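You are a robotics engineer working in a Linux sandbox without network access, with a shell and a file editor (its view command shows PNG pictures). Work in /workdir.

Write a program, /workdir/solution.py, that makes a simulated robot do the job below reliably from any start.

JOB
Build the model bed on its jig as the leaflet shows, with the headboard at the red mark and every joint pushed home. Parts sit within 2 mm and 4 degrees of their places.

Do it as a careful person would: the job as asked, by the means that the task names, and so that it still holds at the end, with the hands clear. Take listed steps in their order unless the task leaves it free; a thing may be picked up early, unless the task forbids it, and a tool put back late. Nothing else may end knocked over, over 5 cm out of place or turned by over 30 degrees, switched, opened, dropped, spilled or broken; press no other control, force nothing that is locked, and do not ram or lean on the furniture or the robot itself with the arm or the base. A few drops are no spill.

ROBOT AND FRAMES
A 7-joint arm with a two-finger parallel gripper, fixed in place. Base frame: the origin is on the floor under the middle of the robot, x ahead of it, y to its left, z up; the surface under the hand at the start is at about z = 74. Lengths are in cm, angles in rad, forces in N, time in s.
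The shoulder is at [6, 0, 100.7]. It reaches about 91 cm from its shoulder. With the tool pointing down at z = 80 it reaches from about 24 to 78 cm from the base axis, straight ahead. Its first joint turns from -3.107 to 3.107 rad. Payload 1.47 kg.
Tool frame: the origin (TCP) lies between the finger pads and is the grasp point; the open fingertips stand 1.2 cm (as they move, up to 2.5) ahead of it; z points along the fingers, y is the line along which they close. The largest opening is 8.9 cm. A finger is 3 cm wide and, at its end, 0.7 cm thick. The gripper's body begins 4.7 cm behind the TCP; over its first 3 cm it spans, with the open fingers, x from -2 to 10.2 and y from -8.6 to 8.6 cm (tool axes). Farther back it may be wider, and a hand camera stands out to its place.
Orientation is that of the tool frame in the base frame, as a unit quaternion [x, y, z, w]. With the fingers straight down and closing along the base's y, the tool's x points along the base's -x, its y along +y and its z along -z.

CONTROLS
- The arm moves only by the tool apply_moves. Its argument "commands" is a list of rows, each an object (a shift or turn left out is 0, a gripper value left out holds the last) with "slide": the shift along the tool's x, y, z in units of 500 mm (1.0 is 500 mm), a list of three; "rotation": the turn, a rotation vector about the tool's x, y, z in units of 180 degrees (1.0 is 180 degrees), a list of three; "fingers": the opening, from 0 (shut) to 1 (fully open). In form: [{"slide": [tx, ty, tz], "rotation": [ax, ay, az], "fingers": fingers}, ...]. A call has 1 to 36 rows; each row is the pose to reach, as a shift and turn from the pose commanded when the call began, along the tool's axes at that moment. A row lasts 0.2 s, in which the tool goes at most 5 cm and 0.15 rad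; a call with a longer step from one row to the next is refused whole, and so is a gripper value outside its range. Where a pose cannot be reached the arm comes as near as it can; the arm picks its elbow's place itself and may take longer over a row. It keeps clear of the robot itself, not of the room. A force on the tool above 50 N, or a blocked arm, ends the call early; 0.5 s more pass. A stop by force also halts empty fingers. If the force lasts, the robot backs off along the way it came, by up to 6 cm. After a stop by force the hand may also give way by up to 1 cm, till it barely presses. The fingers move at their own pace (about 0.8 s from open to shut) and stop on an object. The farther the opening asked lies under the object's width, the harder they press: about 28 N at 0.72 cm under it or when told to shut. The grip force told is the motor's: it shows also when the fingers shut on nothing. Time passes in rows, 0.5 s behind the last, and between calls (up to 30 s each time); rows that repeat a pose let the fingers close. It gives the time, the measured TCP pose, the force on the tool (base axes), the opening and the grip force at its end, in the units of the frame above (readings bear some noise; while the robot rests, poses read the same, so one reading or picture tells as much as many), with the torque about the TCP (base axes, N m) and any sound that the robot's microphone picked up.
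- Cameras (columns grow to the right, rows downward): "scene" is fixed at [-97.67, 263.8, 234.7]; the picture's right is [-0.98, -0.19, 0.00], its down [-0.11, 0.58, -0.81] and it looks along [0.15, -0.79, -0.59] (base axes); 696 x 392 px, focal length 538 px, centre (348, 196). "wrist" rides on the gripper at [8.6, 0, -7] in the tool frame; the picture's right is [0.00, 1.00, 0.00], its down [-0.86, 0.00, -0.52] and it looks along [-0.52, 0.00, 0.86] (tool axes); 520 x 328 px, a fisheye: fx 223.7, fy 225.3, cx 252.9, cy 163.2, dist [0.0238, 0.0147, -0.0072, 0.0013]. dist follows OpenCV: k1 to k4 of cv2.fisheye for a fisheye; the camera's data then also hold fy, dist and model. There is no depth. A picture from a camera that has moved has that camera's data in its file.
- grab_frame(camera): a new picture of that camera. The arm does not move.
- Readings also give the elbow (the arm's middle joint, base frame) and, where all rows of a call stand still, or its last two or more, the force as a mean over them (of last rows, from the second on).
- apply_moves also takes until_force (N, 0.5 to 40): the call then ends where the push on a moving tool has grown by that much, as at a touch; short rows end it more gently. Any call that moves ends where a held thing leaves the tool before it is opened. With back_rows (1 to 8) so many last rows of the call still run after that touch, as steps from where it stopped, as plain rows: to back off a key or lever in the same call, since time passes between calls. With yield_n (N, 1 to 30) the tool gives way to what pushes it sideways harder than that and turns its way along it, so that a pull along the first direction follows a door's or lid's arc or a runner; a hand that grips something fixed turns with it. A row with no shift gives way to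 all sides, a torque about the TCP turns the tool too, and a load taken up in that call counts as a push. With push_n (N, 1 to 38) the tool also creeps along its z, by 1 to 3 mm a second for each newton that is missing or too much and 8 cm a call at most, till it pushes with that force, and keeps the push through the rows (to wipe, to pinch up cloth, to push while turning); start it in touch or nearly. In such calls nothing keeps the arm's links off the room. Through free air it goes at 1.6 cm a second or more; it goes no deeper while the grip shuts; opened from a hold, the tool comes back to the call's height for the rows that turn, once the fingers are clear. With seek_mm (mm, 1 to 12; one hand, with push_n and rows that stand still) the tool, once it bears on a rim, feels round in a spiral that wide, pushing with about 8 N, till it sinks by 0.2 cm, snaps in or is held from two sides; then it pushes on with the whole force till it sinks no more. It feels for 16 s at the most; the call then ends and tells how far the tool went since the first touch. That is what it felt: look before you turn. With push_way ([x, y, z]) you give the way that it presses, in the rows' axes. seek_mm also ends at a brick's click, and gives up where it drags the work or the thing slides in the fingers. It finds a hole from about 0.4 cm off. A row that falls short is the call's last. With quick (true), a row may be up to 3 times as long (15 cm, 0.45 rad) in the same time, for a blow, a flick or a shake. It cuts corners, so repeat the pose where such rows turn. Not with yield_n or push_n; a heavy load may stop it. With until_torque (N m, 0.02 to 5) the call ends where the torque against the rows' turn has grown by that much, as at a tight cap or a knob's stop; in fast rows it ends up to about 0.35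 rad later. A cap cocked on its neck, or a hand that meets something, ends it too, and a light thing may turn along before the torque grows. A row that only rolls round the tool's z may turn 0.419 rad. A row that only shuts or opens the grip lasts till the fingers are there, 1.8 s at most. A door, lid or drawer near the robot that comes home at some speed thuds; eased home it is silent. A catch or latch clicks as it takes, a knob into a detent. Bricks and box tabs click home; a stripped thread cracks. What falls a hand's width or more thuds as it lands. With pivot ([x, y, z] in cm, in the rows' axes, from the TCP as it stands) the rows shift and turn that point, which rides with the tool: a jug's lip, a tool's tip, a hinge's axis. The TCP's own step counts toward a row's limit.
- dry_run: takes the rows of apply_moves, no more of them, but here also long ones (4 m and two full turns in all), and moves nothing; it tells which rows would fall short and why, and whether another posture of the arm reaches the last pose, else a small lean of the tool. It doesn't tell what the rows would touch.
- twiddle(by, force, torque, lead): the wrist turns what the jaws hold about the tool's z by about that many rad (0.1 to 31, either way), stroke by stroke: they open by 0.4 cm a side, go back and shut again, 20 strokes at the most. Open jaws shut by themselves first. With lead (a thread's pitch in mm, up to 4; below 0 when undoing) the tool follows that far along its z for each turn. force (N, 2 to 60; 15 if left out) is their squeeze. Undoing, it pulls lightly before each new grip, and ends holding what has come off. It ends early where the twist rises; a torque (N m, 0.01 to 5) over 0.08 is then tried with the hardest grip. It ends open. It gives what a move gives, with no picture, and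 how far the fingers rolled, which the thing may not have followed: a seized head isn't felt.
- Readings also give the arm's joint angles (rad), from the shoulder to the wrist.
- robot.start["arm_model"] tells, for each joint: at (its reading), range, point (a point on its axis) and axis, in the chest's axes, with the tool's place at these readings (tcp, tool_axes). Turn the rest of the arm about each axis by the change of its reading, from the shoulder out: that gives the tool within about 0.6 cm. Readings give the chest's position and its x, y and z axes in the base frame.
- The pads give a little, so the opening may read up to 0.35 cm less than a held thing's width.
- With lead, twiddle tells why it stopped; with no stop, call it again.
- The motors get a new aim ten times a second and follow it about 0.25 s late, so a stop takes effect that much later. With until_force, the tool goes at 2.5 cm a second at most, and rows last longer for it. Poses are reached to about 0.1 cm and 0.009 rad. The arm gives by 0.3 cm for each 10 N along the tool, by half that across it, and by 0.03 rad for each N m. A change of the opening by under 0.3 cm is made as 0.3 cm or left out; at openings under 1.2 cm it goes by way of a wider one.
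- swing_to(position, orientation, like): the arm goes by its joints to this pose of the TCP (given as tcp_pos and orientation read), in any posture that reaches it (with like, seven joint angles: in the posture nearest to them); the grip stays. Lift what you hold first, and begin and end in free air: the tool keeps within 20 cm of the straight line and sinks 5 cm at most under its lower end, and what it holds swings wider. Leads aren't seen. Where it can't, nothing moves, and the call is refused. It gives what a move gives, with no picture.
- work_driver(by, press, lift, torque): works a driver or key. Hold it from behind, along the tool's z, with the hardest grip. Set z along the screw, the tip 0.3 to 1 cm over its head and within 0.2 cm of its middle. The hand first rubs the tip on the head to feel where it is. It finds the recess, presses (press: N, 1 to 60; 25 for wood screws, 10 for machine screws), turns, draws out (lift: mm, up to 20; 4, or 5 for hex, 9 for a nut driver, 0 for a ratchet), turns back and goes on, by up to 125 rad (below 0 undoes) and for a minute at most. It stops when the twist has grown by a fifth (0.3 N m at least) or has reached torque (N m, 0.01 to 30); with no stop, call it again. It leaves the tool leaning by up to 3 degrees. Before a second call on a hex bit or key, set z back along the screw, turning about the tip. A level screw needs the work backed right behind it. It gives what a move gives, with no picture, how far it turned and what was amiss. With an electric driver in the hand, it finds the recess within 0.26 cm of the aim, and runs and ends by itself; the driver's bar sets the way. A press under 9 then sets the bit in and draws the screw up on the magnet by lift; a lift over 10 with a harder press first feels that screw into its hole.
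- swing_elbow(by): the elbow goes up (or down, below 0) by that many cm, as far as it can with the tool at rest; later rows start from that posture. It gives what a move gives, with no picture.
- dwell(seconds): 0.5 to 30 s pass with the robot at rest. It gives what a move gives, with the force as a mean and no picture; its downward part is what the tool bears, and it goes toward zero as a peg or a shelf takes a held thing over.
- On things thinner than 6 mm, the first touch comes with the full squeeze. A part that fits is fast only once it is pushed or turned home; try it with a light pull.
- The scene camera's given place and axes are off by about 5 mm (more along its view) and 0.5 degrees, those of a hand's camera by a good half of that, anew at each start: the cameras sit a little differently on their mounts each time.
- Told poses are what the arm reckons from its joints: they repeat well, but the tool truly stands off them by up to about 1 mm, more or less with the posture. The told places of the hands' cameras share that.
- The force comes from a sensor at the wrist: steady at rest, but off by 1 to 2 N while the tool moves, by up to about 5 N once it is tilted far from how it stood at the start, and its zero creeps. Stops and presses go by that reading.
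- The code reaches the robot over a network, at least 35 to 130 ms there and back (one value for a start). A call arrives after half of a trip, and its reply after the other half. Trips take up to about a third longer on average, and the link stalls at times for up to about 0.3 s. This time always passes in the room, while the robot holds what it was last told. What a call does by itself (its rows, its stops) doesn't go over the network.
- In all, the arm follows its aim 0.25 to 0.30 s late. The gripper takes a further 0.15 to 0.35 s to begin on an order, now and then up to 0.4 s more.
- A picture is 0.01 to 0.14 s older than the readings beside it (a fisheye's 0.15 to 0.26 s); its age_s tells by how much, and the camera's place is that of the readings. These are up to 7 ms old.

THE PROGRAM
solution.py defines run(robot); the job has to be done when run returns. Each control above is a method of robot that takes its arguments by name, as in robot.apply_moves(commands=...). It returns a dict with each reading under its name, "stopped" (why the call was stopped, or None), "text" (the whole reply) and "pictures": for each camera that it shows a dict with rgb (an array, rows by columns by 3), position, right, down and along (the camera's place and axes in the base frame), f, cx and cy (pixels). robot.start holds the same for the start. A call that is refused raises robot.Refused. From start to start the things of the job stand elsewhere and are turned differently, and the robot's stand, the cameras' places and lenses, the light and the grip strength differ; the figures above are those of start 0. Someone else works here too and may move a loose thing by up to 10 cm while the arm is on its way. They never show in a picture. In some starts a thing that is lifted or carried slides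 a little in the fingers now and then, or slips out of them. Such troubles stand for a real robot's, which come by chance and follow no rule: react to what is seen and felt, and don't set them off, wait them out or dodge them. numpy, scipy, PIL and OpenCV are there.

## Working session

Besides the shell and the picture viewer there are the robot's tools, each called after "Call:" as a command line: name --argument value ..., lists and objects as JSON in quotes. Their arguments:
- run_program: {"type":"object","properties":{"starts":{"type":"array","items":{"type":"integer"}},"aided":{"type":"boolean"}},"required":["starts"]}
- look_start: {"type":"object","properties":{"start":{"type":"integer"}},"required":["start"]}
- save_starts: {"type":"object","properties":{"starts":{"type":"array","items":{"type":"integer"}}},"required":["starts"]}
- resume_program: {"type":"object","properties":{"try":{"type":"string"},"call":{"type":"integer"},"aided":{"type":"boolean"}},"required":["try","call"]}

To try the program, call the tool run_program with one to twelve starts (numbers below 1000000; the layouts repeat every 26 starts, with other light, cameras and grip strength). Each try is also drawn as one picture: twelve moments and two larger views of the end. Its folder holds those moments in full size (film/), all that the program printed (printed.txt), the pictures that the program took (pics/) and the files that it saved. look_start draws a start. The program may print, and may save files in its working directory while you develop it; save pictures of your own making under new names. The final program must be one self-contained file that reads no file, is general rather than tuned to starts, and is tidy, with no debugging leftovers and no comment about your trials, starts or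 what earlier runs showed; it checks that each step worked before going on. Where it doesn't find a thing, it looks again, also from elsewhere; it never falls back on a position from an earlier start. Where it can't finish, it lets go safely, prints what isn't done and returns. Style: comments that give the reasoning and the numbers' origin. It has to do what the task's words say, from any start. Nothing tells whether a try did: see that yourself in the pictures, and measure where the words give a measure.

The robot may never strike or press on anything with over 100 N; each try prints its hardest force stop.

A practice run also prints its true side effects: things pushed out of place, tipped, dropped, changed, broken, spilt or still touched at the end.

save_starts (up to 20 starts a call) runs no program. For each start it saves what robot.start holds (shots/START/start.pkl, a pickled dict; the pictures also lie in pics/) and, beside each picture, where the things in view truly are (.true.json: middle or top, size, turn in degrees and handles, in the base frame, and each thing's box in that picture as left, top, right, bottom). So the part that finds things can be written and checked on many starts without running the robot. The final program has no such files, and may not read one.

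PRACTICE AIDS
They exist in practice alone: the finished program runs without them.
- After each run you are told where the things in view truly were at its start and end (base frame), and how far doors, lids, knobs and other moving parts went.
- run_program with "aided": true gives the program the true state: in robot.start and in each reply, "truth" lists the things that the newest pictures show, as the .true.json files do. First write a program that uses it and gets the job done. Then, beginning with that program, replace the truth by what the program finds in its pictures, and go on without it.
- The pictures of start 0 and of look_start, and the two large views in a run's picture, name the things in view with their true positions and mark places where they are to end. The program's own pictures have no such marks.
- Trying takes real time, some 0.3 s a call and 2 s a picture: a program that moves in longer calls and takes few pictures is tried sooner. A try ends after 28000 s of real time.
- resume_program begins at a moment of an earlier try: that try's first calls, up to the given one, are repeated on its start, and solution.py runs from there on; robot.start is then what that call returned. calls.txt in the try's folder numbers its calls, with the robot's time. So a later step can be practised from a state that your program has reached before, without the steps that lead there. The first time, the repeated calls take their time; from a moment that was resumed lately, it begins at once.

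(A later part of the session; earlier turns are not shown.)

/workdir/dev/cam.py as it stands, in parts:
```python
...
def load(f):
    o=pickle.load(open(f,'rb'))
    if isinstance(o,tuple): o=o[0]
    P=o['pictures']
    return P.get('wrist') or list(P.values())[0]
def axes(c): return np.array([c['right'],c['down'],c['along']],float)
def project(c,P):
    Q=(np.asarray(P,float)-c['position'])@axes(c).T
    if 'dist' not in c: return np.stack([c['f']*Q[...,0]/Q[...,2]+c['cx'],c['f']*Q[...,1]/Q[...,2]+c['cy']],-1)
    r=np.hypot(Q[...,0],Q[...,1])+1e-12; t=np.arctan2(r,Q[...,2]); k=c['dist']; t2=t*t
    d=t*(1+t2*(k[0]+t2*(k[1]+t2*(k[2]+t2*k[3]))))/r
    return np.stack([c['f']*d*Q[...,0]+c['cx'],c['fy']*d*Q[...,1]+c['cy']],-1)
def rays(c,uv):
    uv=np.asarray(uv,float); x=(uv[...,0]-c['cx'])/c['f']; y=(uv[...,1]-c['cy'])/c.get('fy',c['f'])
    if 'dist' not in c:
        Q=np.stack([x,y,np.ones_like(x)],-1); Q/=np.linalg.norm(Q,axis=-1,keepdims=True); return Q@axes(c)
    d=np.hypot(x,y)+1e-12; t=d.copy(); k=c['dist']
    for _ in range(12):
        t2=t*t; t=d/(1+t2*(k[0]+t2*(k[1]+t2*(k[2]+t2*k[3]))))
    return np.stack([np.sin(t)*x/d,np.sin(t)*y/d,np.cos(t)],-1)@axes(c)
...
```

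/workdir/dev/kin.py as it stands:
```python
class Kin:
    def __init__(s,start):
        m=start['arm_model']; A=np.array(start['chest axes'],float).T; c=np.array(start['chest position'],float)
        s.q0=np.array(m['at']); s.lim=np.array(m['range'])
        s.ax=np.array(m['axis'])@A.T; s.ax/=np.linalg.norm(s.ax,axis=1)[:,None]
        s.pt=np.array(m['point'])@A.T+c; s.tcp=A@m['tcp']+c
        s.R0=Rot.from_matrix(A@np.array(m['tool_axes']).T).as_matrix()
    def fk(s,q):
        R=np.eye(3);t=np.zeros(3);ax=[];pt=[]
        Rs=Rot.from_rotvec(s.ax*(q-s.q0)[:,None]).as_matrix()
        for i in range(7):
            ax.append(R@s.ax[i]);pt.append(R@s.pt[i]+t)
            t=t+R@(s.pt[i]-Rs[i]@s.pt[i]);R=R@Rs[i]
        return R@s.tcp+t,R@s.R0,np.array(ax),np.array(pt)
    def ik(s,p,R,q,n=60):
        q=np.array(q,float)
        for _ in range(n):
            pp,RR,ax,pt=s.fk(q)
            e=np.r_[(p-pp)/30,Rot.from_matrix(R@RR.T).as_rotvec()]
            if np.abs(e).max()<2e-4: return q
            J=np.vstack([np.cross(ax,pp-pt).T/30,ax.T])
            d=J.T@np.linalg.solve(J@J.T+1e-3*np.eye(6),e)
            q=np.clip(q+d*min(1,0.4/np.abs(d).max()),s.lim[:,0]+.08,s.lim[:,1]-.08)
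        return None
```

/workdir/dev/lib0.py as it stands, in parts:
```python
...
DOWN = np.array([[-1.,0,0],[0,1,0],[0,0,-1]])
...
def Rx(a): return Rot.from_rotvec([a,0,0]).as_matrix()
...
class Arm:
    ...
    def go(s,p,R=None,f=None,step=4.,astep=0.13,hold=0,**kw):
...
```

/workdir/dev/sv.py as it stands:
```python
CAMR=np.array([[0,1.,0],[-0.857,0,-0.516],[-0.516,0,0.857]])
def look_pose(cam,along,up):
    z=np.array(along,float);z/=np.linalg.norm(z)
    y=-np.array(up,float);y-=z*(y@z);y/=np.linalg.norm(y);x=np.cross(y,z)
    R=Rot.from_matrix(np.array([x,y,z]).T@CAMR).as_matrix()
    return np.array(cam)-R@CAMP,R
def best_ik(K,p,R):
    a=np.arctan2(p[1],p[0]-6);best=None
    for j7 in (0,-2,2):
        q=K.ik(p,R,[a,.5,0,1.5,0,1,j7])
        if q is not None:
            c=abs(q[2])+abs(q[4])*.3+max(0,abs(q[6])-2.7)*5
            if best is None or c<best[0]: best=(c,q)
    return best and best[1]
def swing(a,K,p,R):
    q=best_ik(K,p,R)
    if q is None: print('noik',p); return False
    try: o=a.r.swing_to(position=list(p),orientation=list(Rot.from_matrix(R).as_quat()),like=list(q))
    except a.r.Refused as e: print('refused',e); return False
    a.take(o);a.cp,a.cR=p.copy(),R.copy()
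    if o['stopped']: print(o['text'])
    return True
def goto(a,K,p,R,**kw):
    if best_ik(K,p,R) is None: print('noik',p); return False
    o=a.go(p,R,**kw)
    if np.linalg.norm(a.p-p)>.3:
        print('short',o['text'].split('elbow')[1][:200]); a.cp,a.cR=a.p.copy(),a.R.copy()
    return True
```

View /workdir/dev/a.png

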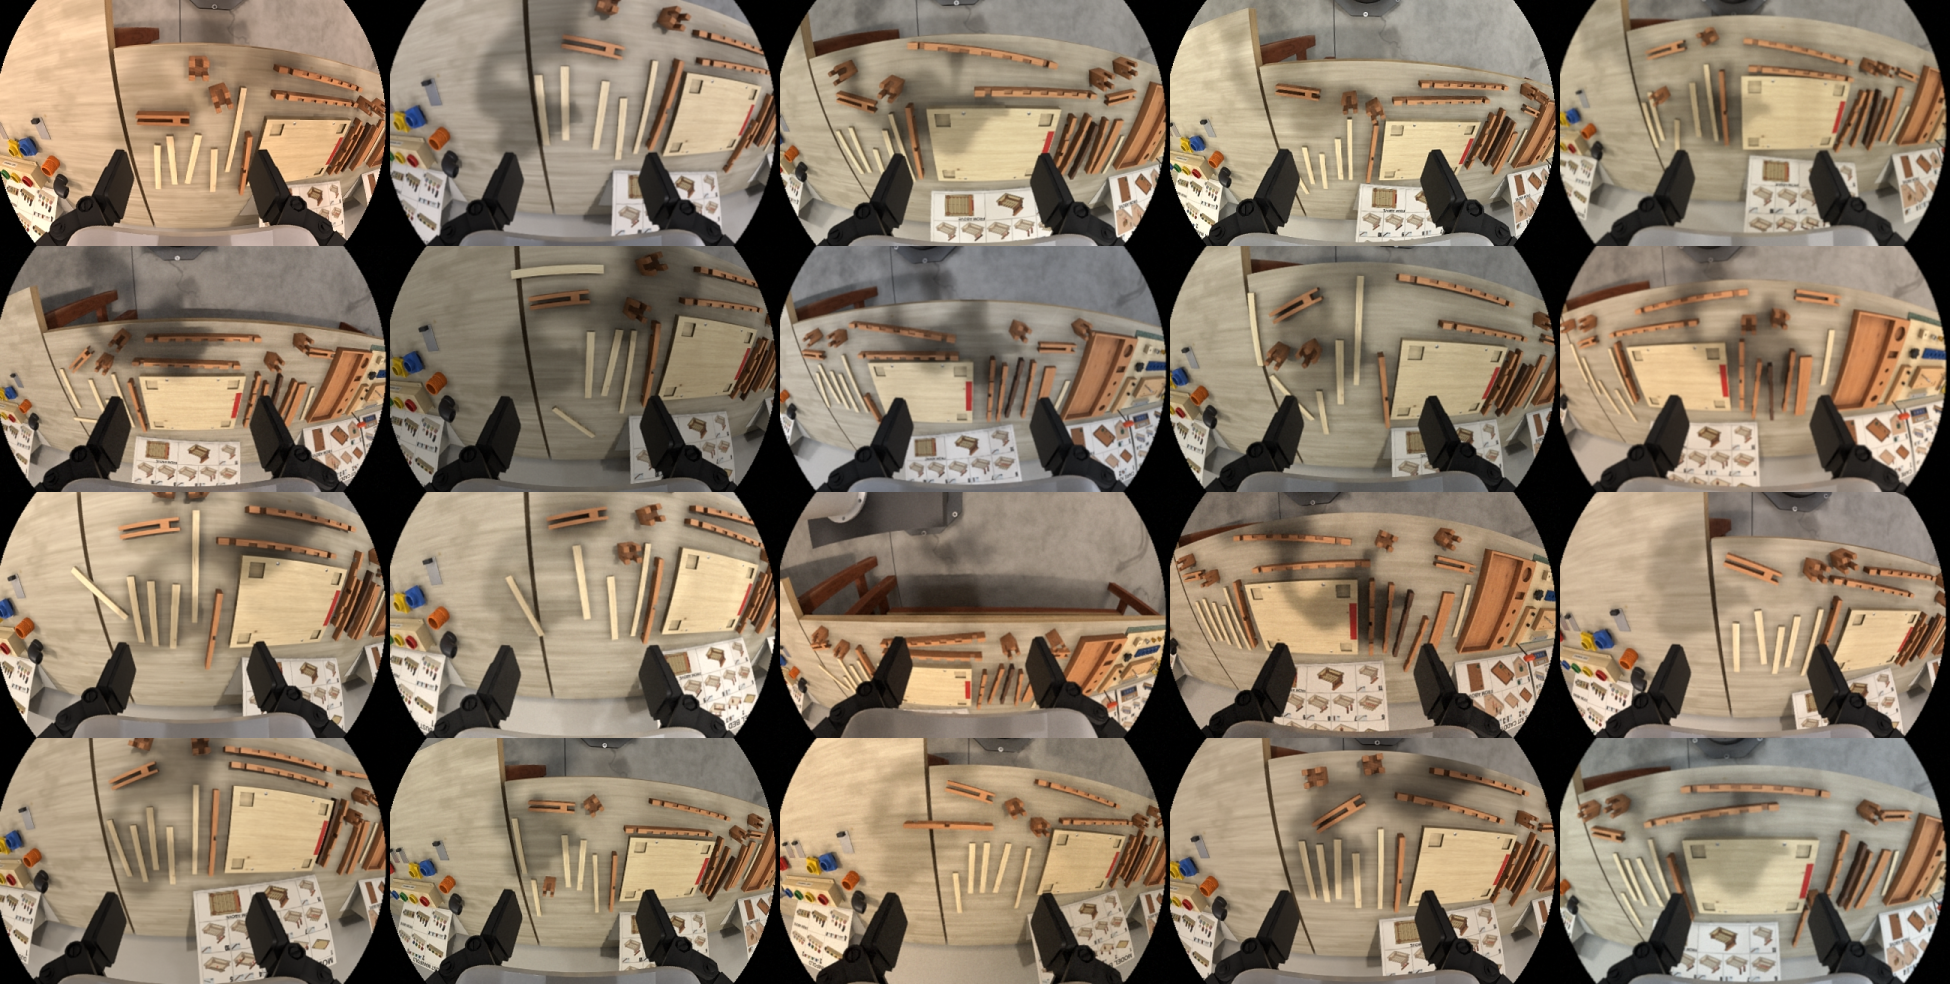

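```bash
cd /workdir; cat > dev/fit0.py <<'E'
import sys,glob; sys.path.insert(0,'/workdir/dev')
from cam import *
from scipy.spatial.transform import Rotation as Rot
np.set_printoptions(precision=3,suppress=True,linewidth=170)
def Rz(a): return Rot.from_rotvec([0,0,a]).as_matrix()
class Shape:
    def __init__(s,size,cuts=(),extra=()):
        L,W,H=size; outer=np.array([[-L/2,L/2],[-W/2,W/2],[0,H]])
        cuts=[np.clip(np.array(c,float).reshape(3,2),outer[:,:1],outer[:,1:]) for c in cuts]
        s.bp=[np.unique(np.round(np.concatenate([outer[a]]+[c[a] for c in cuts]),4)) for a in range(3)]
        mid=np.meshgrid(*[(b[1:]+b[:-1])/2 for b in s.bp],indexing='ij')
        s.fill=np.ones(mid[0].shape,bool)
        for c in cuts: s.fill&=~np.all([(mid[a]>c[a,0])&(mid[a]<c[a,1]) for a in range(3)],0)
        s.build()
    def build(s):
        f=np.pad(s.fill,1); P=[];T=[];I=[]
        for a in range(3):
            b,c=(a+1)%3,(a+2)%3; g=f.transpose(a,b,c)
            cnt=g[:,:-1,:-1].astype(int)+g[:,1:,:-1]+g[:,:-1,1:]+g[:,1:,1:]
            for i,j,k in zip(*np.nonzero(cnt%2)):
                lo,hi=s.bp[a][i-1],s.bp[a][i]; n=max(1,int(round((hi-lo)/.3)))
                for t in (np.arange(n)+.5)/n:
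                    p=np.zeros(3);p[a]=lo+t*(hi-lo);p[b]=s.bp[b][j];p[c]=s.bp[c][k]
                    ix=[-1,-1,-1];ix[b]=j;ix[c]=k
                    P.append(p);T.append(np.eye(3)[a]);I.append(ix)
        s.P,s.T,s.I=np.array(P),np.array(T),np.array(I)
        s.box=np.array([[[s.bp[a][ix[a]]for a in range(3)],[s.bp[a][ix[a]+1] for a in range(3)]] for ix in zip(*np.nonzero(s.fill))])
def sym(v): return (v,-v)
def span(c,w): return (c-w/2,c+w/2)
B=99
def shapes():
  return dict(
  jig=Shape((29.2,23.2,1.4),[(*span(x,3.4),*span(y,3.4),.6,B) for x in sym(11.5) for y in sym(8.5)]),
  leg=Shape((3.2,3.2,5.6),[(-.65,.65,-B,B,3,B),(-B,B,-.65,.65,3,B)]),
  side=Shape((28.2,1.2,2.6),[(*span(x,1.3),-B,B,1.3,B) for x in sym(11.5)]+[(*span(3.8*k,1.7),-.1,B,1.9,B) for k in range(-2,3)]),
  foot=Shape((22.2,1.2,2.6),[(*span(x,1.3),-B,B,-1,1.3) for x in sym(8.5)]+[(-.65,.65,-.1,B,.6,B)]),
  head=Shape((22.2,1.2,2.6),[(*span(x,1.3),-B,B,-1,1.3) for x in sym(8.5)]+[(-.65,.65,-.1,B,.6,B)]+[(*span(x,2.1),-B,B,1.9,B) for x in sym(5.5)]),
  beam=Shape((23.1,1.2,1.4)),slat=Shape((17.1,1.6,1.0)),
  post=Shape((2,2.4,11.2),[(-B,B,-.65,.65,-1,1.8),(-B,B,-.45,.45,3.4,B)]),
  **{k:Shape((20.2,1.2,2.4),[(*span(x,2.1),*y,-B,B) for x in sym(5.5) for y in((.4,B),(-B,-.4))]) for k in('p1','p2','dark')},
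  cap=Shape((20.2,3.4,1.4)))
def hidden(X,C,objs,S):
    h=np.zeros(len(X),bool)
    for n,R,t in objs:
        x=(X-t)@R;d=(C-t)@R-x;inv=1/np.where(abs(d)<1e-9,1e-9,d);b=S[n].box
        lo,hi=b[:,0].min(0),b[:,1].max(0)
        t0=(lo-x)*inv;t1=(hi-x)*inv
        m=np.nonzero((np.minimum(t0,t1).max(1)<np.maximum(t0,t1).min(1)+1e-3)&~h)[0]
        t0=(b[None,:,0]-x[m,None])*inv[m,None];t1=(b[None,:,1]-x[m,None])*inv[m,None]
        a=np.maximum(np.minimum(t0,t1).max(2),0);z=np.minimum(np.maximum(t0,t1).min(2),1)
        h[m]|=(z-a>2e-3).any(1)
    return h
def prep(c):
    im=c['rgb'].astype(np.float32); c['im']=im
    g=cv2.GaussianBlur(im,(0,0),1).max(2)
    bad=(g<30).astype(np.uint8); bad[295:]=1
    for poly in ([(135,195),(182,195),(182,250),(150,310),(60,310),(120,255)],[(378,195),(330,195),(330,250),(360,310),(450,310),(392,255)]): cv2.fillPoly(bad,[np.array(poly)],1)
    yy,xx=np.mgrid[:328,:520]; bad[np.hypot(xx-253,yy-163)>245]=1; bad[:3]=1
    c['ok']=cv2.dilate(bad,np.ones((5,5)))==0
    c['p0']=np.array(c['position']);c['A0']=axes(c)
def measure(c,X,T,rad):
    uv=project(c,X);e=project(c,X+.01*T)-uv;ln=np.linalg.norm(e,axis=1);e/=ln[:,None]+1e-9;n=np.stack([-e[:,1],e[:,0]],1)
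    s=np.arange(-rad-1,rad+1.01,.5)
    prof=0
    for o in (-1.2,0,1.2):
        m=(uv[:,None]+s[None,:,None]*n[:,None]+o*e[:,None]).astype(np.float32)
        prof=prof+cv2.remap(c['im'],m[...,0],m[...,1],cv2.INTER_CUBIC)/3
    g=np.linalg.norm(prof[:,2:]-prof[:,:-2],axis=2)/(np.linalg.norm(prof.mean(1),axis=1)[:,None]+20);s=s[1:-1]
    pk=(g[:,1:-1]>=g[:,:-2])&(g[:,1:-1]>g[:,2:])
    sc=np.where(pk,g[:,1:-1]*np.exp(-.5*(s[1:-1]/rad)**2),0);k=sc.argmax(1)+1;i=np.arange(len(X))
    a,b,d=g[i,k-1],g[i,k],g[i,k+1];off=s[k]+.25*(a-d)/np.minimum(a-2*b+d,-1e-9)
    ok=(sc.max(1)>.025)&(ln>.04)
    return uv+off[:,None]*n,np.where(ok,np.minimum(b/.12,1),0),uv
E
cat > dev/dims.py <<'E'
exec(open('/workdir/dev/fit0.py').read())
S=shapes()
def up(n,x,y,a): return [n,Rz(np.radians(a)),np.array([x,y,74.])]
def post(x,y,a):
    R=Rz(np.radians(a))@np.array([[0,1,0],[0,0,-1],[-1,0,0.]]); return ['post',R,np.array([x,y,75.])-R[:,2]*5.6]
objs=[up('jig',63.85,17.75,88.7),up('leg',47.2,35.2,-20),up('leg',47.3,44.5,-52),up('leg',41.8,-12.8,90),up('leg',47.2,-8.5,21),up('side',42.2,16.6,86),up('side',47.2,17.1,-91),
 up('foot',67.6,.5,-174),up('head',63.5,36.5,177),up('beam',57.3,-3.9,-1),up('slat',69.8,-7.7,4),up('slat',65.6,-13.5,-9),up('slat',66,-18.5,1),up('slat',68.6,-22.7,-6),up('slat',64.3,59.9,1),post(41.8,55.9,-7),post(52.8,-19.9,-1),
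 up('p1',64.9,40.5,0),up('dark',64.1,45,-5),up('p2',65,50.8,1),up('cap',63.3,55.1,-1)]
import os
if os.path.exists('dev/dims.pkl') and len(sys.argv)<2: objs,S,dp,dw,off=pickle.load(open('dev/dims.pkl','rb')); stages=[(2.5,1,1)]*4+[(2,1,1)]*4
else: dp=np.array([0,0,0.]);dw=np.zeros(3);off=None; stages=[(8,0,0)]*3+[(5,0,0)]*3+[(4,0,1)]*2+[(3,1,1)]*5+[(2,1,1)]*3
F=sorted(glob.glob('runs/005_start0/[A-S]*.pkl'))+sorted(glob.glob('runs/004_start0/P*.pkl'))
V=[load(f) for f in F]
for c in V: prep(c)
if off is None: off=np.zeros((len(V),6))
def setcam():
    for c,o in zip(V,off):
        A=(Rot.from_rotvec(o[3:]).as_matrix()@c['A0'].T@Rot.from_rotvec(dw).as_matrix()).T
        c['right'],c['down'],c['along']=A;c['position']=c['p0']+c['A0'].T@dp+o[:3]
bi={};n=6+6*len(objs)+6*len(V)
for k in S:
    for a in range(3): bi[k,a]=n;n+=len(S[k].bp[a])
S0=shapes()
for rad,fd,fo in stages:
    setcam();H=np.zeros((n,n));g=np.zeros(n);res=[]
    for vi,c in enumerate(V):
        C=c['position'];A=axes(c)
        for oi,(k,R,t) in enumerate(objs):
            X=S[k].P@R.T+t;T=S[k].T@R.T;uv=project(c,X);u=np.clip(np.round(uv).astype(int),0,[519,327])
            m=np.nonzero(c['ok'][u[:,1],u[:,0]]&(np.abs(uv-u).max(1)<1)&(np.linalg.norm(X-C,axis=1)<32)&((S[k].P[:,2]>.01)|(k!='jig')))[0]
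            if len(m)==0: continue
            m=m[~hidden(X[m],C,objs,S)]
            if len(m)==0: continue
            X,T=X[m],T[m];q,w,uv=measure(c,X,T,rad)
            N=np.cross(rays(c,q),T);N/=np.linalg.norm(N,axis=1)[:,None];D=X-C;N*=224/np.linalg.norm(D,axis=1)[:,None]
            r=(N*D).sum(1);w=w/(1+(r/(rad/4))**2)**2*np.where(X[:,2]<74.05,.3,1)
            J=np.zeros((len(m),n));ND=np.cross(N,D)
            J[:,:3]=-N@c['A0'].T;J[:,3:6]=ND@A.T;j=6+6*oi;J[:,j:j+3]=N;J[:,j+3:j+6]=np.cross(X-t,N)
            j=6+6*len(objs)+6*vi;J[:,j:j+3]=-N;J[:,j+3:j+6]=ND
            NR=N@R
            for a in range(3):
                I=S[k].I[m,a];z=np.nonzero(I>=0)[0];J[z,bi[k,a]+I[z]]=NR[z,a]
            u=np.nonzero(np.any(J!=0,0))[0];J=J[:,u];H[np.ix_(u,u)]+=J.T@(J*w[:,None]);g[u]+=J.T@(w*r);res.append(np.c_[r,w])
    pw=np.zeros(n);x=np.zeros(n);pw[:3]=1/.5**2;pw[3:6]=1/.01**2;x[:3]=dp;x[3:6]=dw
    for oi in range(len(objs)): pw[6+6*oi:12+6*oi]=[1,1,1e9,1e12,1e12,10]
    j=6+6*len(objs);pw[j:j+6*len(V)]=np.tile([1/.03**2]*3+[1/.001**2]*3,len(V))*(1 if fo else 1e6);x[j:j+6*len(V)]=off.ravel()
    for (k,a),j in bi.items():
        L=len(S[k].bp[a]);pw[j:j+L]=(1/.15**2 if fd or (k=='jig' and rad<8) else 1e9)
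        if k in('jig','p1','p2','dark','cap'):
            pw[j:j+L]=1/.15**2
            if a==2: pw[j]=1e9
            else: H[j:j+L,j:j+L]+=1e5; g[j:j+L]+=1e5*S[k].bp[a].sum()
        else: pw[j]=pw[j+L-1]=1e9
    d=-np.linalg.solve(H+np.diag(pw),g+pw*x)
    dp=dp+d[:3];dw=dw+d[3:6]
    for oi,o in enumerate(objs): o[2]=o[2]+d[6+6*oi:9+6*oi];o[1]=Rot.from_rotvec(d[9+6*oi:12+6*oi]).as_matrix()@o[1]
    j=6+6*len(objs);off+=d[j:j+6*len(V)].reshape(-1,6)
    for (k,a),j in bi.items(): S[k].bp[a]=S[k].bp[a]+d[j:j+len(S[k].bp[a])]
    for s in S.values(): s.build()
    res=np.vstack(res);print(rad,len(res),np.median(abs(res[:,0])).round(3),res[:,1].mean().round(3),dp,np.degrees(dw))
setcam()
pickle.dump((objs,S,dp,dw,off),open('dev/dims.pkl','wb'))
for k in S: print(k,*[np.round(b,2) for b in S[k].bp])
for k,R,t in objs: print(k,np.round(t,2),np.degrees(np.arctan2(R[1,0],R[0,0])).round(1),end='; ')
print('off',off.std(0))
T=[]
for name in ('J03','S01','F03','H01','B02','O01'):
    c=V[[os.path.basename(f)[:3] for f in F].index(name)];im=cv2.resize(c['rgb'][...,::-1],None,fx=1.8,fy=1.8,interpolation=cv2.INTER_CUBIC)
    for k,R,t in objs:
        X=S[k].P@R.T+t;X=X[~hidden(X,c['position'],objs,S)]
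        for u in (project(c,X)+.5)*1.8-.5: cv2.circle(im,tuple(np.round(u*16).astype(int)),10,(255,0,0),-1,cv2.LINE_AA,4)
    T.append(im[:480])
cv2.imwrite('dev/a.png',np.vstack([np.hstack(T[i:i+2]) for i in (0,2,4)]))
E
time python3 dev/dims.py new
```

```text
8 65272 2.008 0.307 [-0.047  0.113 -0.18 ] [ 0.039  0.007 -0.03 ]
8 65459 0.974 0.484 [-0.078  0.176 -0.285] [ 0.048  0.008 -0.051]
8 66039 0.503 0.593 [-0.088  0.191 -0.311] [ 0.045  0.014 -0.054]
5 67489 0.397 0.59 [-0.09   0.193 -0.317] [ 0.041  0.015 -0.059]
5 67482 0.392 0.592 [-0.09   0.193 -0.319] [ 0.04   0.015 -0.061]
5 67438 0.39 0.595 [-0.091  0.193 -0.32 ] [ 0.039  0.015 -0.061]
4 67389 0.37 0.571 [-0.087  0.2   -0.343] [ 0.057  0.019 -0.063]
4 67262 0.203 0.661 [-0.088  0.2   -0.347] [ 0.059  0.022 -0.063]
3 67263 0.172 0.649 [-0.088  0.202 -0.349] [ 0.062  0.022 -0.062]
3 67503 0.165 0.656 [-0.088  0.202 -0.349] [ 0.063  0.022 -0.062]
3 67524 0.163 0.657 [-0.088  0.202 -0.349] [ 0.063  0.022 -0.062]
3 67526 0.163 0.657 [-0.088  0.202 -0.349] [ 0.063  0.022 -0.062]
3 67528 0.163 0.657 [-0.088  0.202 -0.349] [ 0.063  0.022 -0.061]
2 67526 0.155 0.602 [-0.088  0.202 -0.345] [ 0.062  0.021 -0.062]
2 67510 0.155 0.601 [-0.088  0.201 -0.345] [ 0.061  0.021 -0.062]
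2 67513 0.156 0.601 [-0.088  0.201 -0.344] [ 0.061  0.021 -0.062]
jig [-14.8  -13.16  -9.86   9.85  13.16  14.8 ] [-11.3  -10.16  -6.85   6.85  10.16  11.3 ] [0.   1.79 1.79]
leg [-1.6  -0.64  0.65  1.6 ] [-1.6  -0.64  0.64  1.6 ] [0.   3.01 5.6 ]
side [-14.1  -12.15 -10.87  -8.45  -6.76  -4.65  -2.95  -0.85   0.85   2.95   4.65   6.77   8.45  10.87  12.16  14.1 ] [-0.6  -0.11  0.6 ] [0.  1.3 2.  2.6]
foot [-11.1   -9.12  -7.87  -0.63   0.65   7.89   9.16  11.1 ] [-0.6  -0.11  0.6 ] [0.   0.59 1.38 2.6 ]
head [-11.1   -9.14  -7.84  -6.56  -4.44  -0.63   0.65   4.46   6.56   7.87   9.17  11.1 ] [-0.6  -0.12  0.6 ] [0.   0.61 1.35 1.99 2.6 ]
beam [-11.55  11.55] [-0.6  0.6] [0.  1.4]
slat [-8.55  8.55] [-0.8  0.8] [0. 1.]
post [-1.  1.] [-1.2  -0.64 -0.43  0.44  0.64  1.2 ] [ 0.    1.8   3.38 11.2 ]
p1 [-10.29  -6.57  -4.46   4.44   6.57  10.31] [-0.58 -0.39  0.39  0.59] [0.   2.39]
p2 [-10.3   -6.58  -4.47   4.46   6.56  10.32] [-0.59 -0.39  0.39  0.59] [0.   2.38]
dark [-10.3   -6.58  -4.45   4.47   6.56  10.3 ] [-0.59 -0.39  0.39  0.59] [0.   2.39]
cap [-10.81  10.81] [-1.69  1.69] [0.   1.39]
jig [63.68 17.57 74.  ] 90.0; leg [47.05 35.24 74.  ] -19.6; leg [47.14 44.61 74.  ] -52.5; leg [ 41.65 -12.73  74.  ] 89.9; leg [47.07 -8.46 74.  ] 20.8; side [42.06 16.71 74.  ] 86.5; side [47.02 17.15 74.  ] -91.3; foot [67.52  0.5  74.  ] -173.7; head [63.41 36.6  74.  ] 177.2; beam [57.21 -3.88 74.  ] -1.3; slat [69.66 -7.65 74.  ] 4.0; slat [ 65.44 -13.48  74.  ] -8.7; slat [ 65.86 -18.51  74.  ] 1.1; slat [ 68.48 -22.65  74.  ] -5.9; slat [64.27 60.   74.  ] 0.5; post [42.38 61.6  75.  ] -68.2; post [ 52.78 -14.24  75.  ] 78.9; p1 [64.69 40.5  74.  ] 0.0; dark [64.26 44.68 74.  ] -6.2; p2 [65.14 51.11 74.  ] 1.3; cap [63.45 55.57 74.  ] -1.1; off [0.027 0.028 0.027 0.001 0.001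 0.001]
real	0m24.392s
user	0m29.685s
sys	0m0.272s
```

View /workdir/dev/a.png

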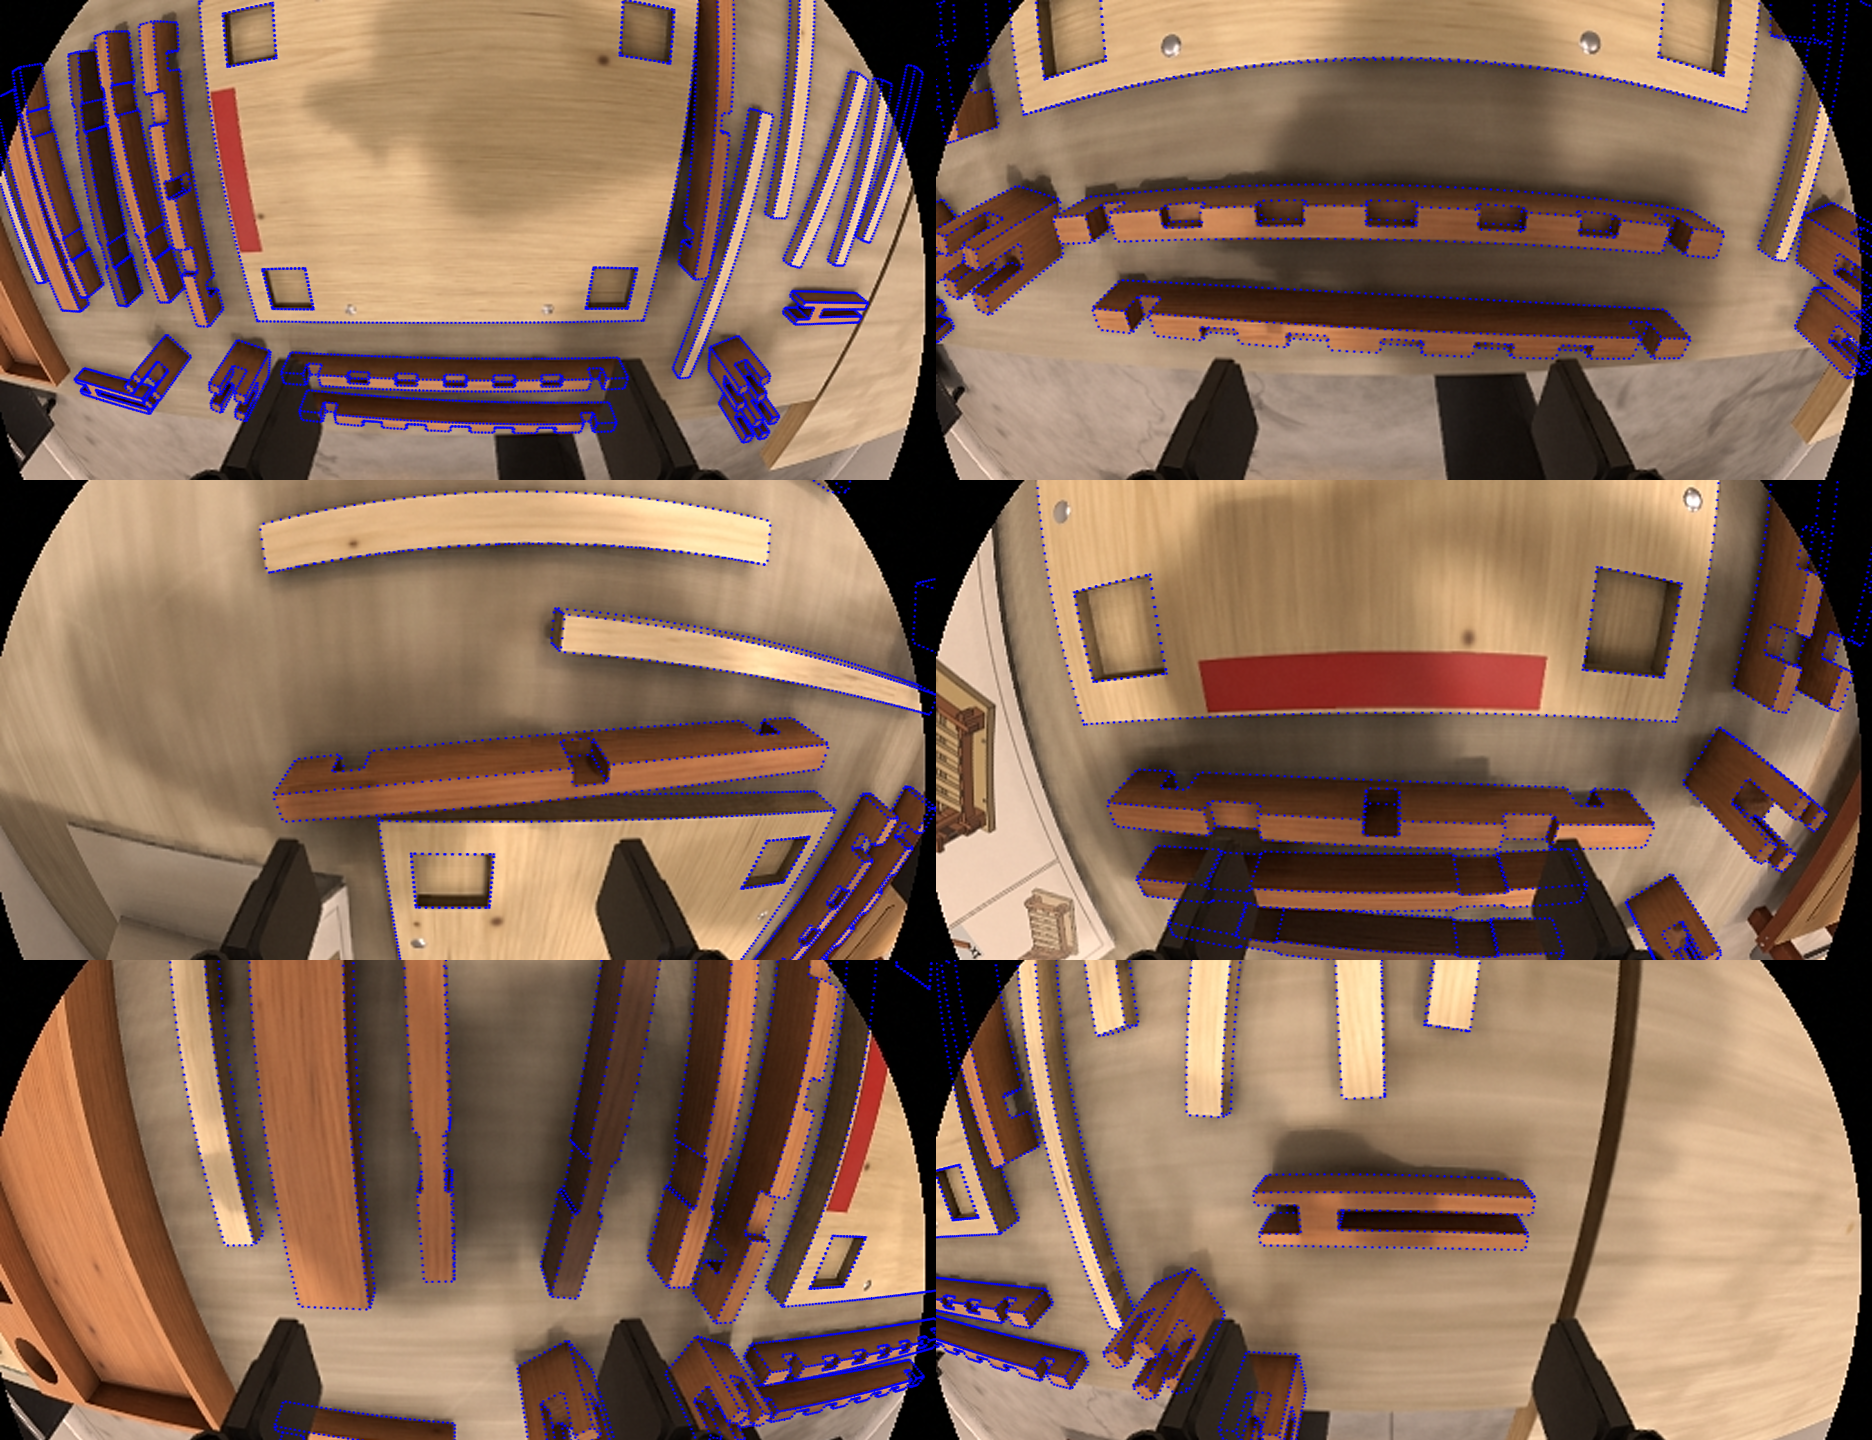

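```bash
cd /workdir
sed -i 's/jig=Shape((29.2,23.2,1.4),\[(\*span(x,3.4),\*span(y,3.4),.6,B)/jig=Shape((29.6,22.6,1.8),[(*span(x,3.3),*span(y,3.3),.8,B)/; s/20.2,1.2,2.4/20.6,1.2,2.4/; s/20.2,3.4,1.4/21.6,3.4,1.4/' dev/fit0.py; python3 dev/dims.py new | grep -E "^jig"| cut -c1-200
python3 - <<'E'
import json
s=set()
for i in range(20):
    for t in json.load(open(f'/workdir/shots/{i}/pics/000_scene.true.json'))['things']: s.add((t['name'],tuple(t['size']),t['tilt'],tuple(t['foot_top_z'])))
print(s)
E
cat dev/lib0.py dev/kin.py dev/sv.py > solution.py; cat >> solution.py <<'E'
def run(robot):
    np.set_printoptions(precision=3,suppress=True,linewidth=150)
    a=Arm(robot);K=Kin(robot.start)
    c=robot.start['pictures']['wrist'];R0=np.array(robot.start['arm_model']['tool_axes']).T
    M=np.array([c['right'],c['down'],c['along']])@R0
    a.go(a.p+[0,0,5],f=1)
    swing(a,K,np.array([55,10,95.]),Rz(np.pi)@DOWN)
    def rep(t,pic=False):
        s=''
        if pic:
            o=robot.grab_frame(camera='wrist');c=o['pictures']['wrist'];R=np.array([c['right'],c['down'],c['along']]).T@M
            s=f"cam {R.T@(c['position']-a.p)} {Rot.from_matrix(R@a.cR.T).as_rotvec()*1000} {list(o)[:5]}"
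        q=np.array(a.o['joint angles']);p,R,_,_=K.fk(q)
        print(t,a.o['clock'],a.p-a.cp,Rot.from_matrix(a.R@a.cR.T).as_rotvec()*1000,a.o['contact_force'],'fk',p-a.p,s)
    rep('swing',1)
    a.go([55,6,88]);rep('go',1)
    a.go(a.cp);rep('stay',1)
    a.go(a.cp,hold=3);rep('stay')
    for d in ([.03,0,0],[.03,0,0],[.03,0,0],[-.03,0,0],[-.03,0,0],[-.03,0,0],[0,.03,0],[0,.03,0],[0,.03,0],[0,-.03,0],[0,-.03,0],[0,-.03,0],[0,0,-1],[0,0,-1],[0,0,-1],[0,0,1],[0,0,1]):
        a.go(a.cp+d);rep(str(d))
    for d in (.003,.003,.003,-.003,-.003,-.003):
        a.go(a.cp,Rz(d)@a.cR);rep(f'rz{d}',1)
    for d in (.003,.003,.003,-.003,-.003,-.003):
        a.go(a.cp,Rx(d)@a.cR);rep(f'rx{d}')
    a.go([66,26,88],Rz(1)@a.cR);rep('go',1)
    for d in ([0,0,-1],[0,0,-1],[0,0,-1],[0,0,1],[0,0,1]):
        a.go(a.cp+d);rep(str(d))
E
```

```text
jig [-14.8  -13.16  -9.86   9.85  13.16  14.8 ] [-11.3  -10.16  -6.85   6.85  10.16  11.3 ] [0.   1.79 1.79]
jig [63.68 17.57 74.  ] 90.0; leg [47.05 35.24 74.  ] -19.6; leg [47.14 44.61 74.  ] -52.5; leg [ 41.65 -12.73  74.  ] 89.9; leg [47.07 -8.46 74.  ] 20.8; side [42.06 16.71 74.  ] 86.5; side [47.02 17
{('centre beam', (23.1, 1.2, 1.4), 0, (74.0, 75.4)), ('foot rail', (22.2, 1.2, 2.6), 0, (74.0, 76.6)), ('notched head rail', (22.2, 1.2, 2.6), 0, (74.0, 76.6)), ('model slat', (17.1, 1.6, 1.0), 0, (74.0, 75.0)), ('model leg', (3.2, 3.2, 5.6), 0, (74.0, 79.6)), ('forked post', (2.4, 2.0, 11.2), 90, (74.0, 76.0)), ('long side rail', (28.2, 1.2, 2.6), 0, (74.0, 76.6))}
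```

Call:
run_program --starts '[0]'

```text
start 0: the program ran to its end; ended at 37 s after 50 calls; force stops 0; side effects: none; picture: runs/006_start0/film.png
truly, at the start (base frame, cm): model leg middle [47.2, 35.2, 76.8], turned -20.0 degrees; model leg middle [47.3, 44.5, 76.8], turned -52.0 degrees; model leg middle [41.8, -12.8, 76.8], turned 90.0 degrees; model leg middle [47.2, -8.5, 76.8], turned 21.0 degrees; long side rail middle [42.2, 16.6, 75.3], turned 86.0 degrees; long side rail middle [47.2, 17.1, 75.3], turned -91.0 degrees; foot rail middle [67.6, 0.5, 75.3], turned -174.0 degrees; notched head rail middle [63.5, 36.5, 75.3], turned 177.0 degrees; centre beam middle [57.3, -3.9, 74.7], turned -1.0 degrees; model slat middle [69.8, -7.7, 74.5], turned 4.0 degrees; model slat middle [65.6, -13.5, 74.5], turned -9.0 degrees; model slat middle [66.0, -18.5, 74.5], turned 1.0 degrees; model slat middle [68.6, -22.7, 74.5], turned -6.0 degrees; model slat middle [64.3, 59.9, 74.5], turned 1.0 degrees; forked post middle [41.8, 55.9, 75.0], turned -7.0 degrees; forked post middle [52.8, -19.9, 75.0], turned -1.0 degrees
truly, at the end (base frame, cm): model leg middle [47.2, 35.2, 76.8], turned -20.0 degrees; model leg middle [47.3, 44.5, 76.8], turned -52.0 degrees; model leg middle [41.8, -12.8, 76.8], turned 90.0 degrees; model leg middle [47.2, -8.5, 76.8], turned 21.0 degrees; long side rail middle [42.2, 16.6, 75.3], turned 86.0 degrees; long side rail middle [47.2, 17.1, 75.3], turned -91.0 degrees; foot rail middle [67.6, 0.5, 75.3], turned -174.0 degrees; notched head rail middle [63.5, 36.5, 75.3], turned 177.0 degrees; centre beam middle [57.3, -3.9, 74.7], turned -1.0 degrees; model slat middle [69.8, -7.7, 74.5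], turned 4.0 degrees; model slat middle [65.6, -13.5, 74.5], turned -9.0 degrees; model slat middle [66.0, -18.5, 74.5], turned 1.0 degrees; model slat middle [68.6, -22.7, 74.5], turned -6.0 degrees; model slat middle [64.3, 59.9, 74.5], turned 1.0 degrees; forked post middle [41.8, 55.9, 75.0], turned -7.0 degrees; forked post middle [52.8, -19.9, 75.0], turned -1.0 degrees
045 -0.076] 
[0, 0, 1] 20.9 [-0.04 -0.01  0.01] [2. 2. 0.] [0.1, 0.1, 0.2] fk [-0.019  0.022 -0.014] 
rz0.003 21.7 [-0.02 -0.01  0.  ] [ 1.997  2.003 -3.   ] [0.2, 0.0, -0.2] fk [-0.039  0.022 -0.004] cam [ 8.506 -0.056 -6.919] [ 2.689  3.483 -3.911] ['stopped', 'text', 'taken', 'pictures']
rz0.003 22.5 [-0.03 -0.01  0.  ] [1.994 2.006 2.   ] [0.2, -0.1, -0.2] fk [-0.03   0.025 -0.005] cam [ 8.518 -0.072 -6.91 ] [2.818 3.522 1.905] ['stopped', 'text', 'taken', 'pictures']
rz0.003 23.4 [-0.03 -0.01  0.  ] [ 1.991  2.009 -1.   ] [0.2, 0.0, -0.2] fk [-0.03   0.025 -0.005] cam [ 8.518 -0.072 -6.909] [ 2.839  3.441 -1.052] ['stopped', 'text', 'taken', 'pictures']
rz-0.003 24.2 [-0.03 -0.01  0.  ] [1.994 2.006 2.   ] [0.4, -0.2, -0.1] fk [-0.03   0.025 -0.005] cam [ 8.518 -0.072 -6.91 ] [2.844 3.522 1.948] ['stopped', 'text', 'taken', 'pictures']
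rz-0.003 25.0 [-0.03 -0.01  0.  ] [1.997 2.003 5.   ] [0.1, -0.2, -0.1] fk [-0.03   0.025 -0.005] cam [ 8.518 -0.072 -6.91 ] [2.849 3.518 4.948] ['stopped', 'text', 'taken', 'pictures']
rz-0.003 25.9 [-0.03 -0.01  0.  ] [2. 2. 0.] [0.2, 0.0, -0.2] fk [-0.029  0.022 -0.004] cam [ 8.536 -0.026 -6.882] [ 2.787  3.65  -0.887] ['stopped', 'text', 'taken', 'pictures']
rx0.003 26.7 [-0.03 -0.01  0.  ] [-1.     2.     0.003] [0.1, -0.1, -0.1] fk [-0.029  0.022 -0.004] 
rx0.003 27.5 [-0.03 -0.01  0.  ] [-4.     2.     0.006] [0.1, 0.0, -0.2] fk [-0.029  0.022 -0.004] 
rx0.003 28.3 [-0.03 -0.03  0.  ] [1.    4.    0.018] [0.1, -0.1, -0.1] fk [-0.021 -0.002 -0.004] 
rx-0.003 29.0 [-0.02 -0.02  0.  ] [4.    4.    0.012] [0.2, -0.1, 0.0] fk [-0.031 -0.012 -0.004] 
rx-0.003 29.8 [-0.03 -0.02 -0.01] [-1.     2.     0.003] [0.3, -0.1, 0.1] fk [-0.029  0.032  0.006] 
rx-0.003 30.6 [-0.03 -0.02  0.  ] [2. 2. 0.] [0.2, -0.2, 0.0] fk [-0.029  0.032 -0.004] 
go 32.8 [ 0.   -0.02 -0.05] [-2.552 -3.674  1.567] [0.0, -0.4, 0.5] fk [-0.007  0.015  0.027] cam [ 8.627 -0.143 -6.87 ] [-1.625 -0.552  0.823] ['stopped', 'text', 'taken', 'pictures']
[0, 0, -1] 33.6 [-0.01  0.01  0.06] [ 0.163 -4.468 -1.147] [0.3, -0.2, 0.0] fk [-0.052  0.04  -0.031] 
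[0, 0, -1] 34.4 [0.   0.   0.05] [ 0.163 -4.468 -1.147] [0.3, -0.1, 0.0] fk [-0.057  0.069 -0.01 ] 
[0, 0, -1] 35.2 [ 0.01  0.04 -0.04] [ 0.163 -4.468 -1.147] [0.1, -0.2, 0.1] fk [-0.049  0.095 -0.001] 
[0, 0, 1] 36.0 [-0.02  0.01  0.05] [ 0.163 -4.468 -1.147] [0.1, -0.2, 0.0] fk [-0.038 -0.017 -0.047] 
[0, 0, 1] 36.7 [-0.07 -0.02 -0.01] [ 0.163 -4.468 -1.147] [0.1, -0.3, 0.0] fk [ 0.019 -0.041 -0.01 ]
```

```bash
cd /workdir; cat $(ls -d runs/*|tail -1)/printed.txt | cut -c1-230 | head -12
```

```text
swing 4.1 [ 0.05 -0.02  0.  ] [2. 2. 2.] [0.1, -0.1, 0.1] fk [-0.034  0.015 -0.018] cam [ 8.522 -0.08  -6.886] [1.732 4.148 1.424] ['stopped', 'text', 'taken', 'pictures']
go 5.3 [-0.03  0.01 -0.07] [4. 2. 0.] [0.1, -0.1, 0.1] fk [ 0.025 -0.021  0.055] cam [ 8.5   -0.043 -6.928] [ 3.59   4.37  -0.996] ['stopped', 'text', 'taken', 'pictures']
stay 6.2 [-0.01  0.01  0.02] [2. 2. 0.] [0.0, 0.1, 0.0] fk [ 0.019 -0.032  0.015] cam [ 8.53  -0.064 -6.897] [ 2.634  3.067 -0.716] ['stopped', 'text', 'taken', 'pictures']
stay 7.6 [-0.02  0.01  0.01] [2. 2. 0.] [-0.1, 0.0, 0.3] fk [ 0.029 -0.032  0.025] 
[0.03, 0, 0] 8.4 [-0.05  0.01  0.01] [2. 2. 0.] [0.2, 0.0, 0.2] fk [ 0.029 -0.032  0.025] 
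[0.03, 0, 0] 9.2 [ 0.02  0.02 -0.01] [2. 2. 0.] [0.1, -0.2, 0.2] fk [-0.012 -0.036  0.006] 
[0.03, 0, 0] 9.9 [-0.01  0.02 -0.01] [2. 2. 0.] [0.0, -0.1, 0.2] fk [-0.012 -0.036  0.006] 
[-0.03, 0, 0] 10.7 [ 0.02  0.02 -0.01] [2. 2. 0.] [0.0, 0.0, 0.3] fk [-0.012 -0.036  0.006] 
[-0.03, 0, 0] 11.5 [-0.03 -0.02  0.01] [ 2. -0.  0.] [0.2, 0.0, 0.1] fk [ 0.009 -0.002  0.025] 
[-0.03, 0, 0] 12.3 [-0.01 -0.01  0.  ] [2. 2. 0.] [0.1, -0.1, 0.1] fk [ 0.019 -0.012  0.035] 
[0, 0.03, 0] 13.1 [-0.01 -0.05  0.  ] [2. 2. 0.] [0.0, 0.0, 0.1] fk [ 0.019 -0.002  0.035] 
[0, 0.03, 0] 13.9 [-0.01 -0.08  0.  ] [2. 2. 0.] [0.1, 0.1, 0.1] fk [ 0.019 -0.002  0.035] 
```

```bash
cd /workdir
cat > dev/t.py <<'E'
import sys; sys.path.insert(0,'dev')
from cam import *
from scipy.spatial.transform import Rotation as Rot
T=[]
CAMR=np.array([[0,1.,0],[-0.8565,0,-0.5162],[-0.5162,0,0.8565]])
for k,w in ((0,8.88),(2,4.0),(3,2.2),(4,0)):
    c=dict(load(f'runs/005_start0/W0{k}.pkl'));c['position']=np.array([8.62,-.09,-7.26]);c['right'],c['down'],c['along']=CAMR
    im=c['rgb'][170:328,120:390,::-1];im=(255*(im/255.)**.5).astype(np.uint8);im=cv2.resize(im,None,fx=3.5,fy=3.5,interpolation=cv2.INTER_CUBIC)
    tip=1.2+np.sqrt(5.5**2-(3.5465-(8.88-w)/2)**2)-4.204
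    for s in (1,-1):
        for x in (1.5,-1.5):
            for z in range(0,6):
                for y in (0,.7):
                    u=(project(c,[x,s*(w/2+y),tip-z])-[120,170]+.5)*3.5
                    cv2.circle(im,tuple(u.astype(int)),2,(0,0,255) if y==0 else (255,255,0),-1)
    T.append(im)
cv2.imwrite('dev/a.png',np.vstack([np.hstack(T[:2]),np.hstack(T[2:])]))
E
python3 dev/t.py
```

```text
(no output)
```

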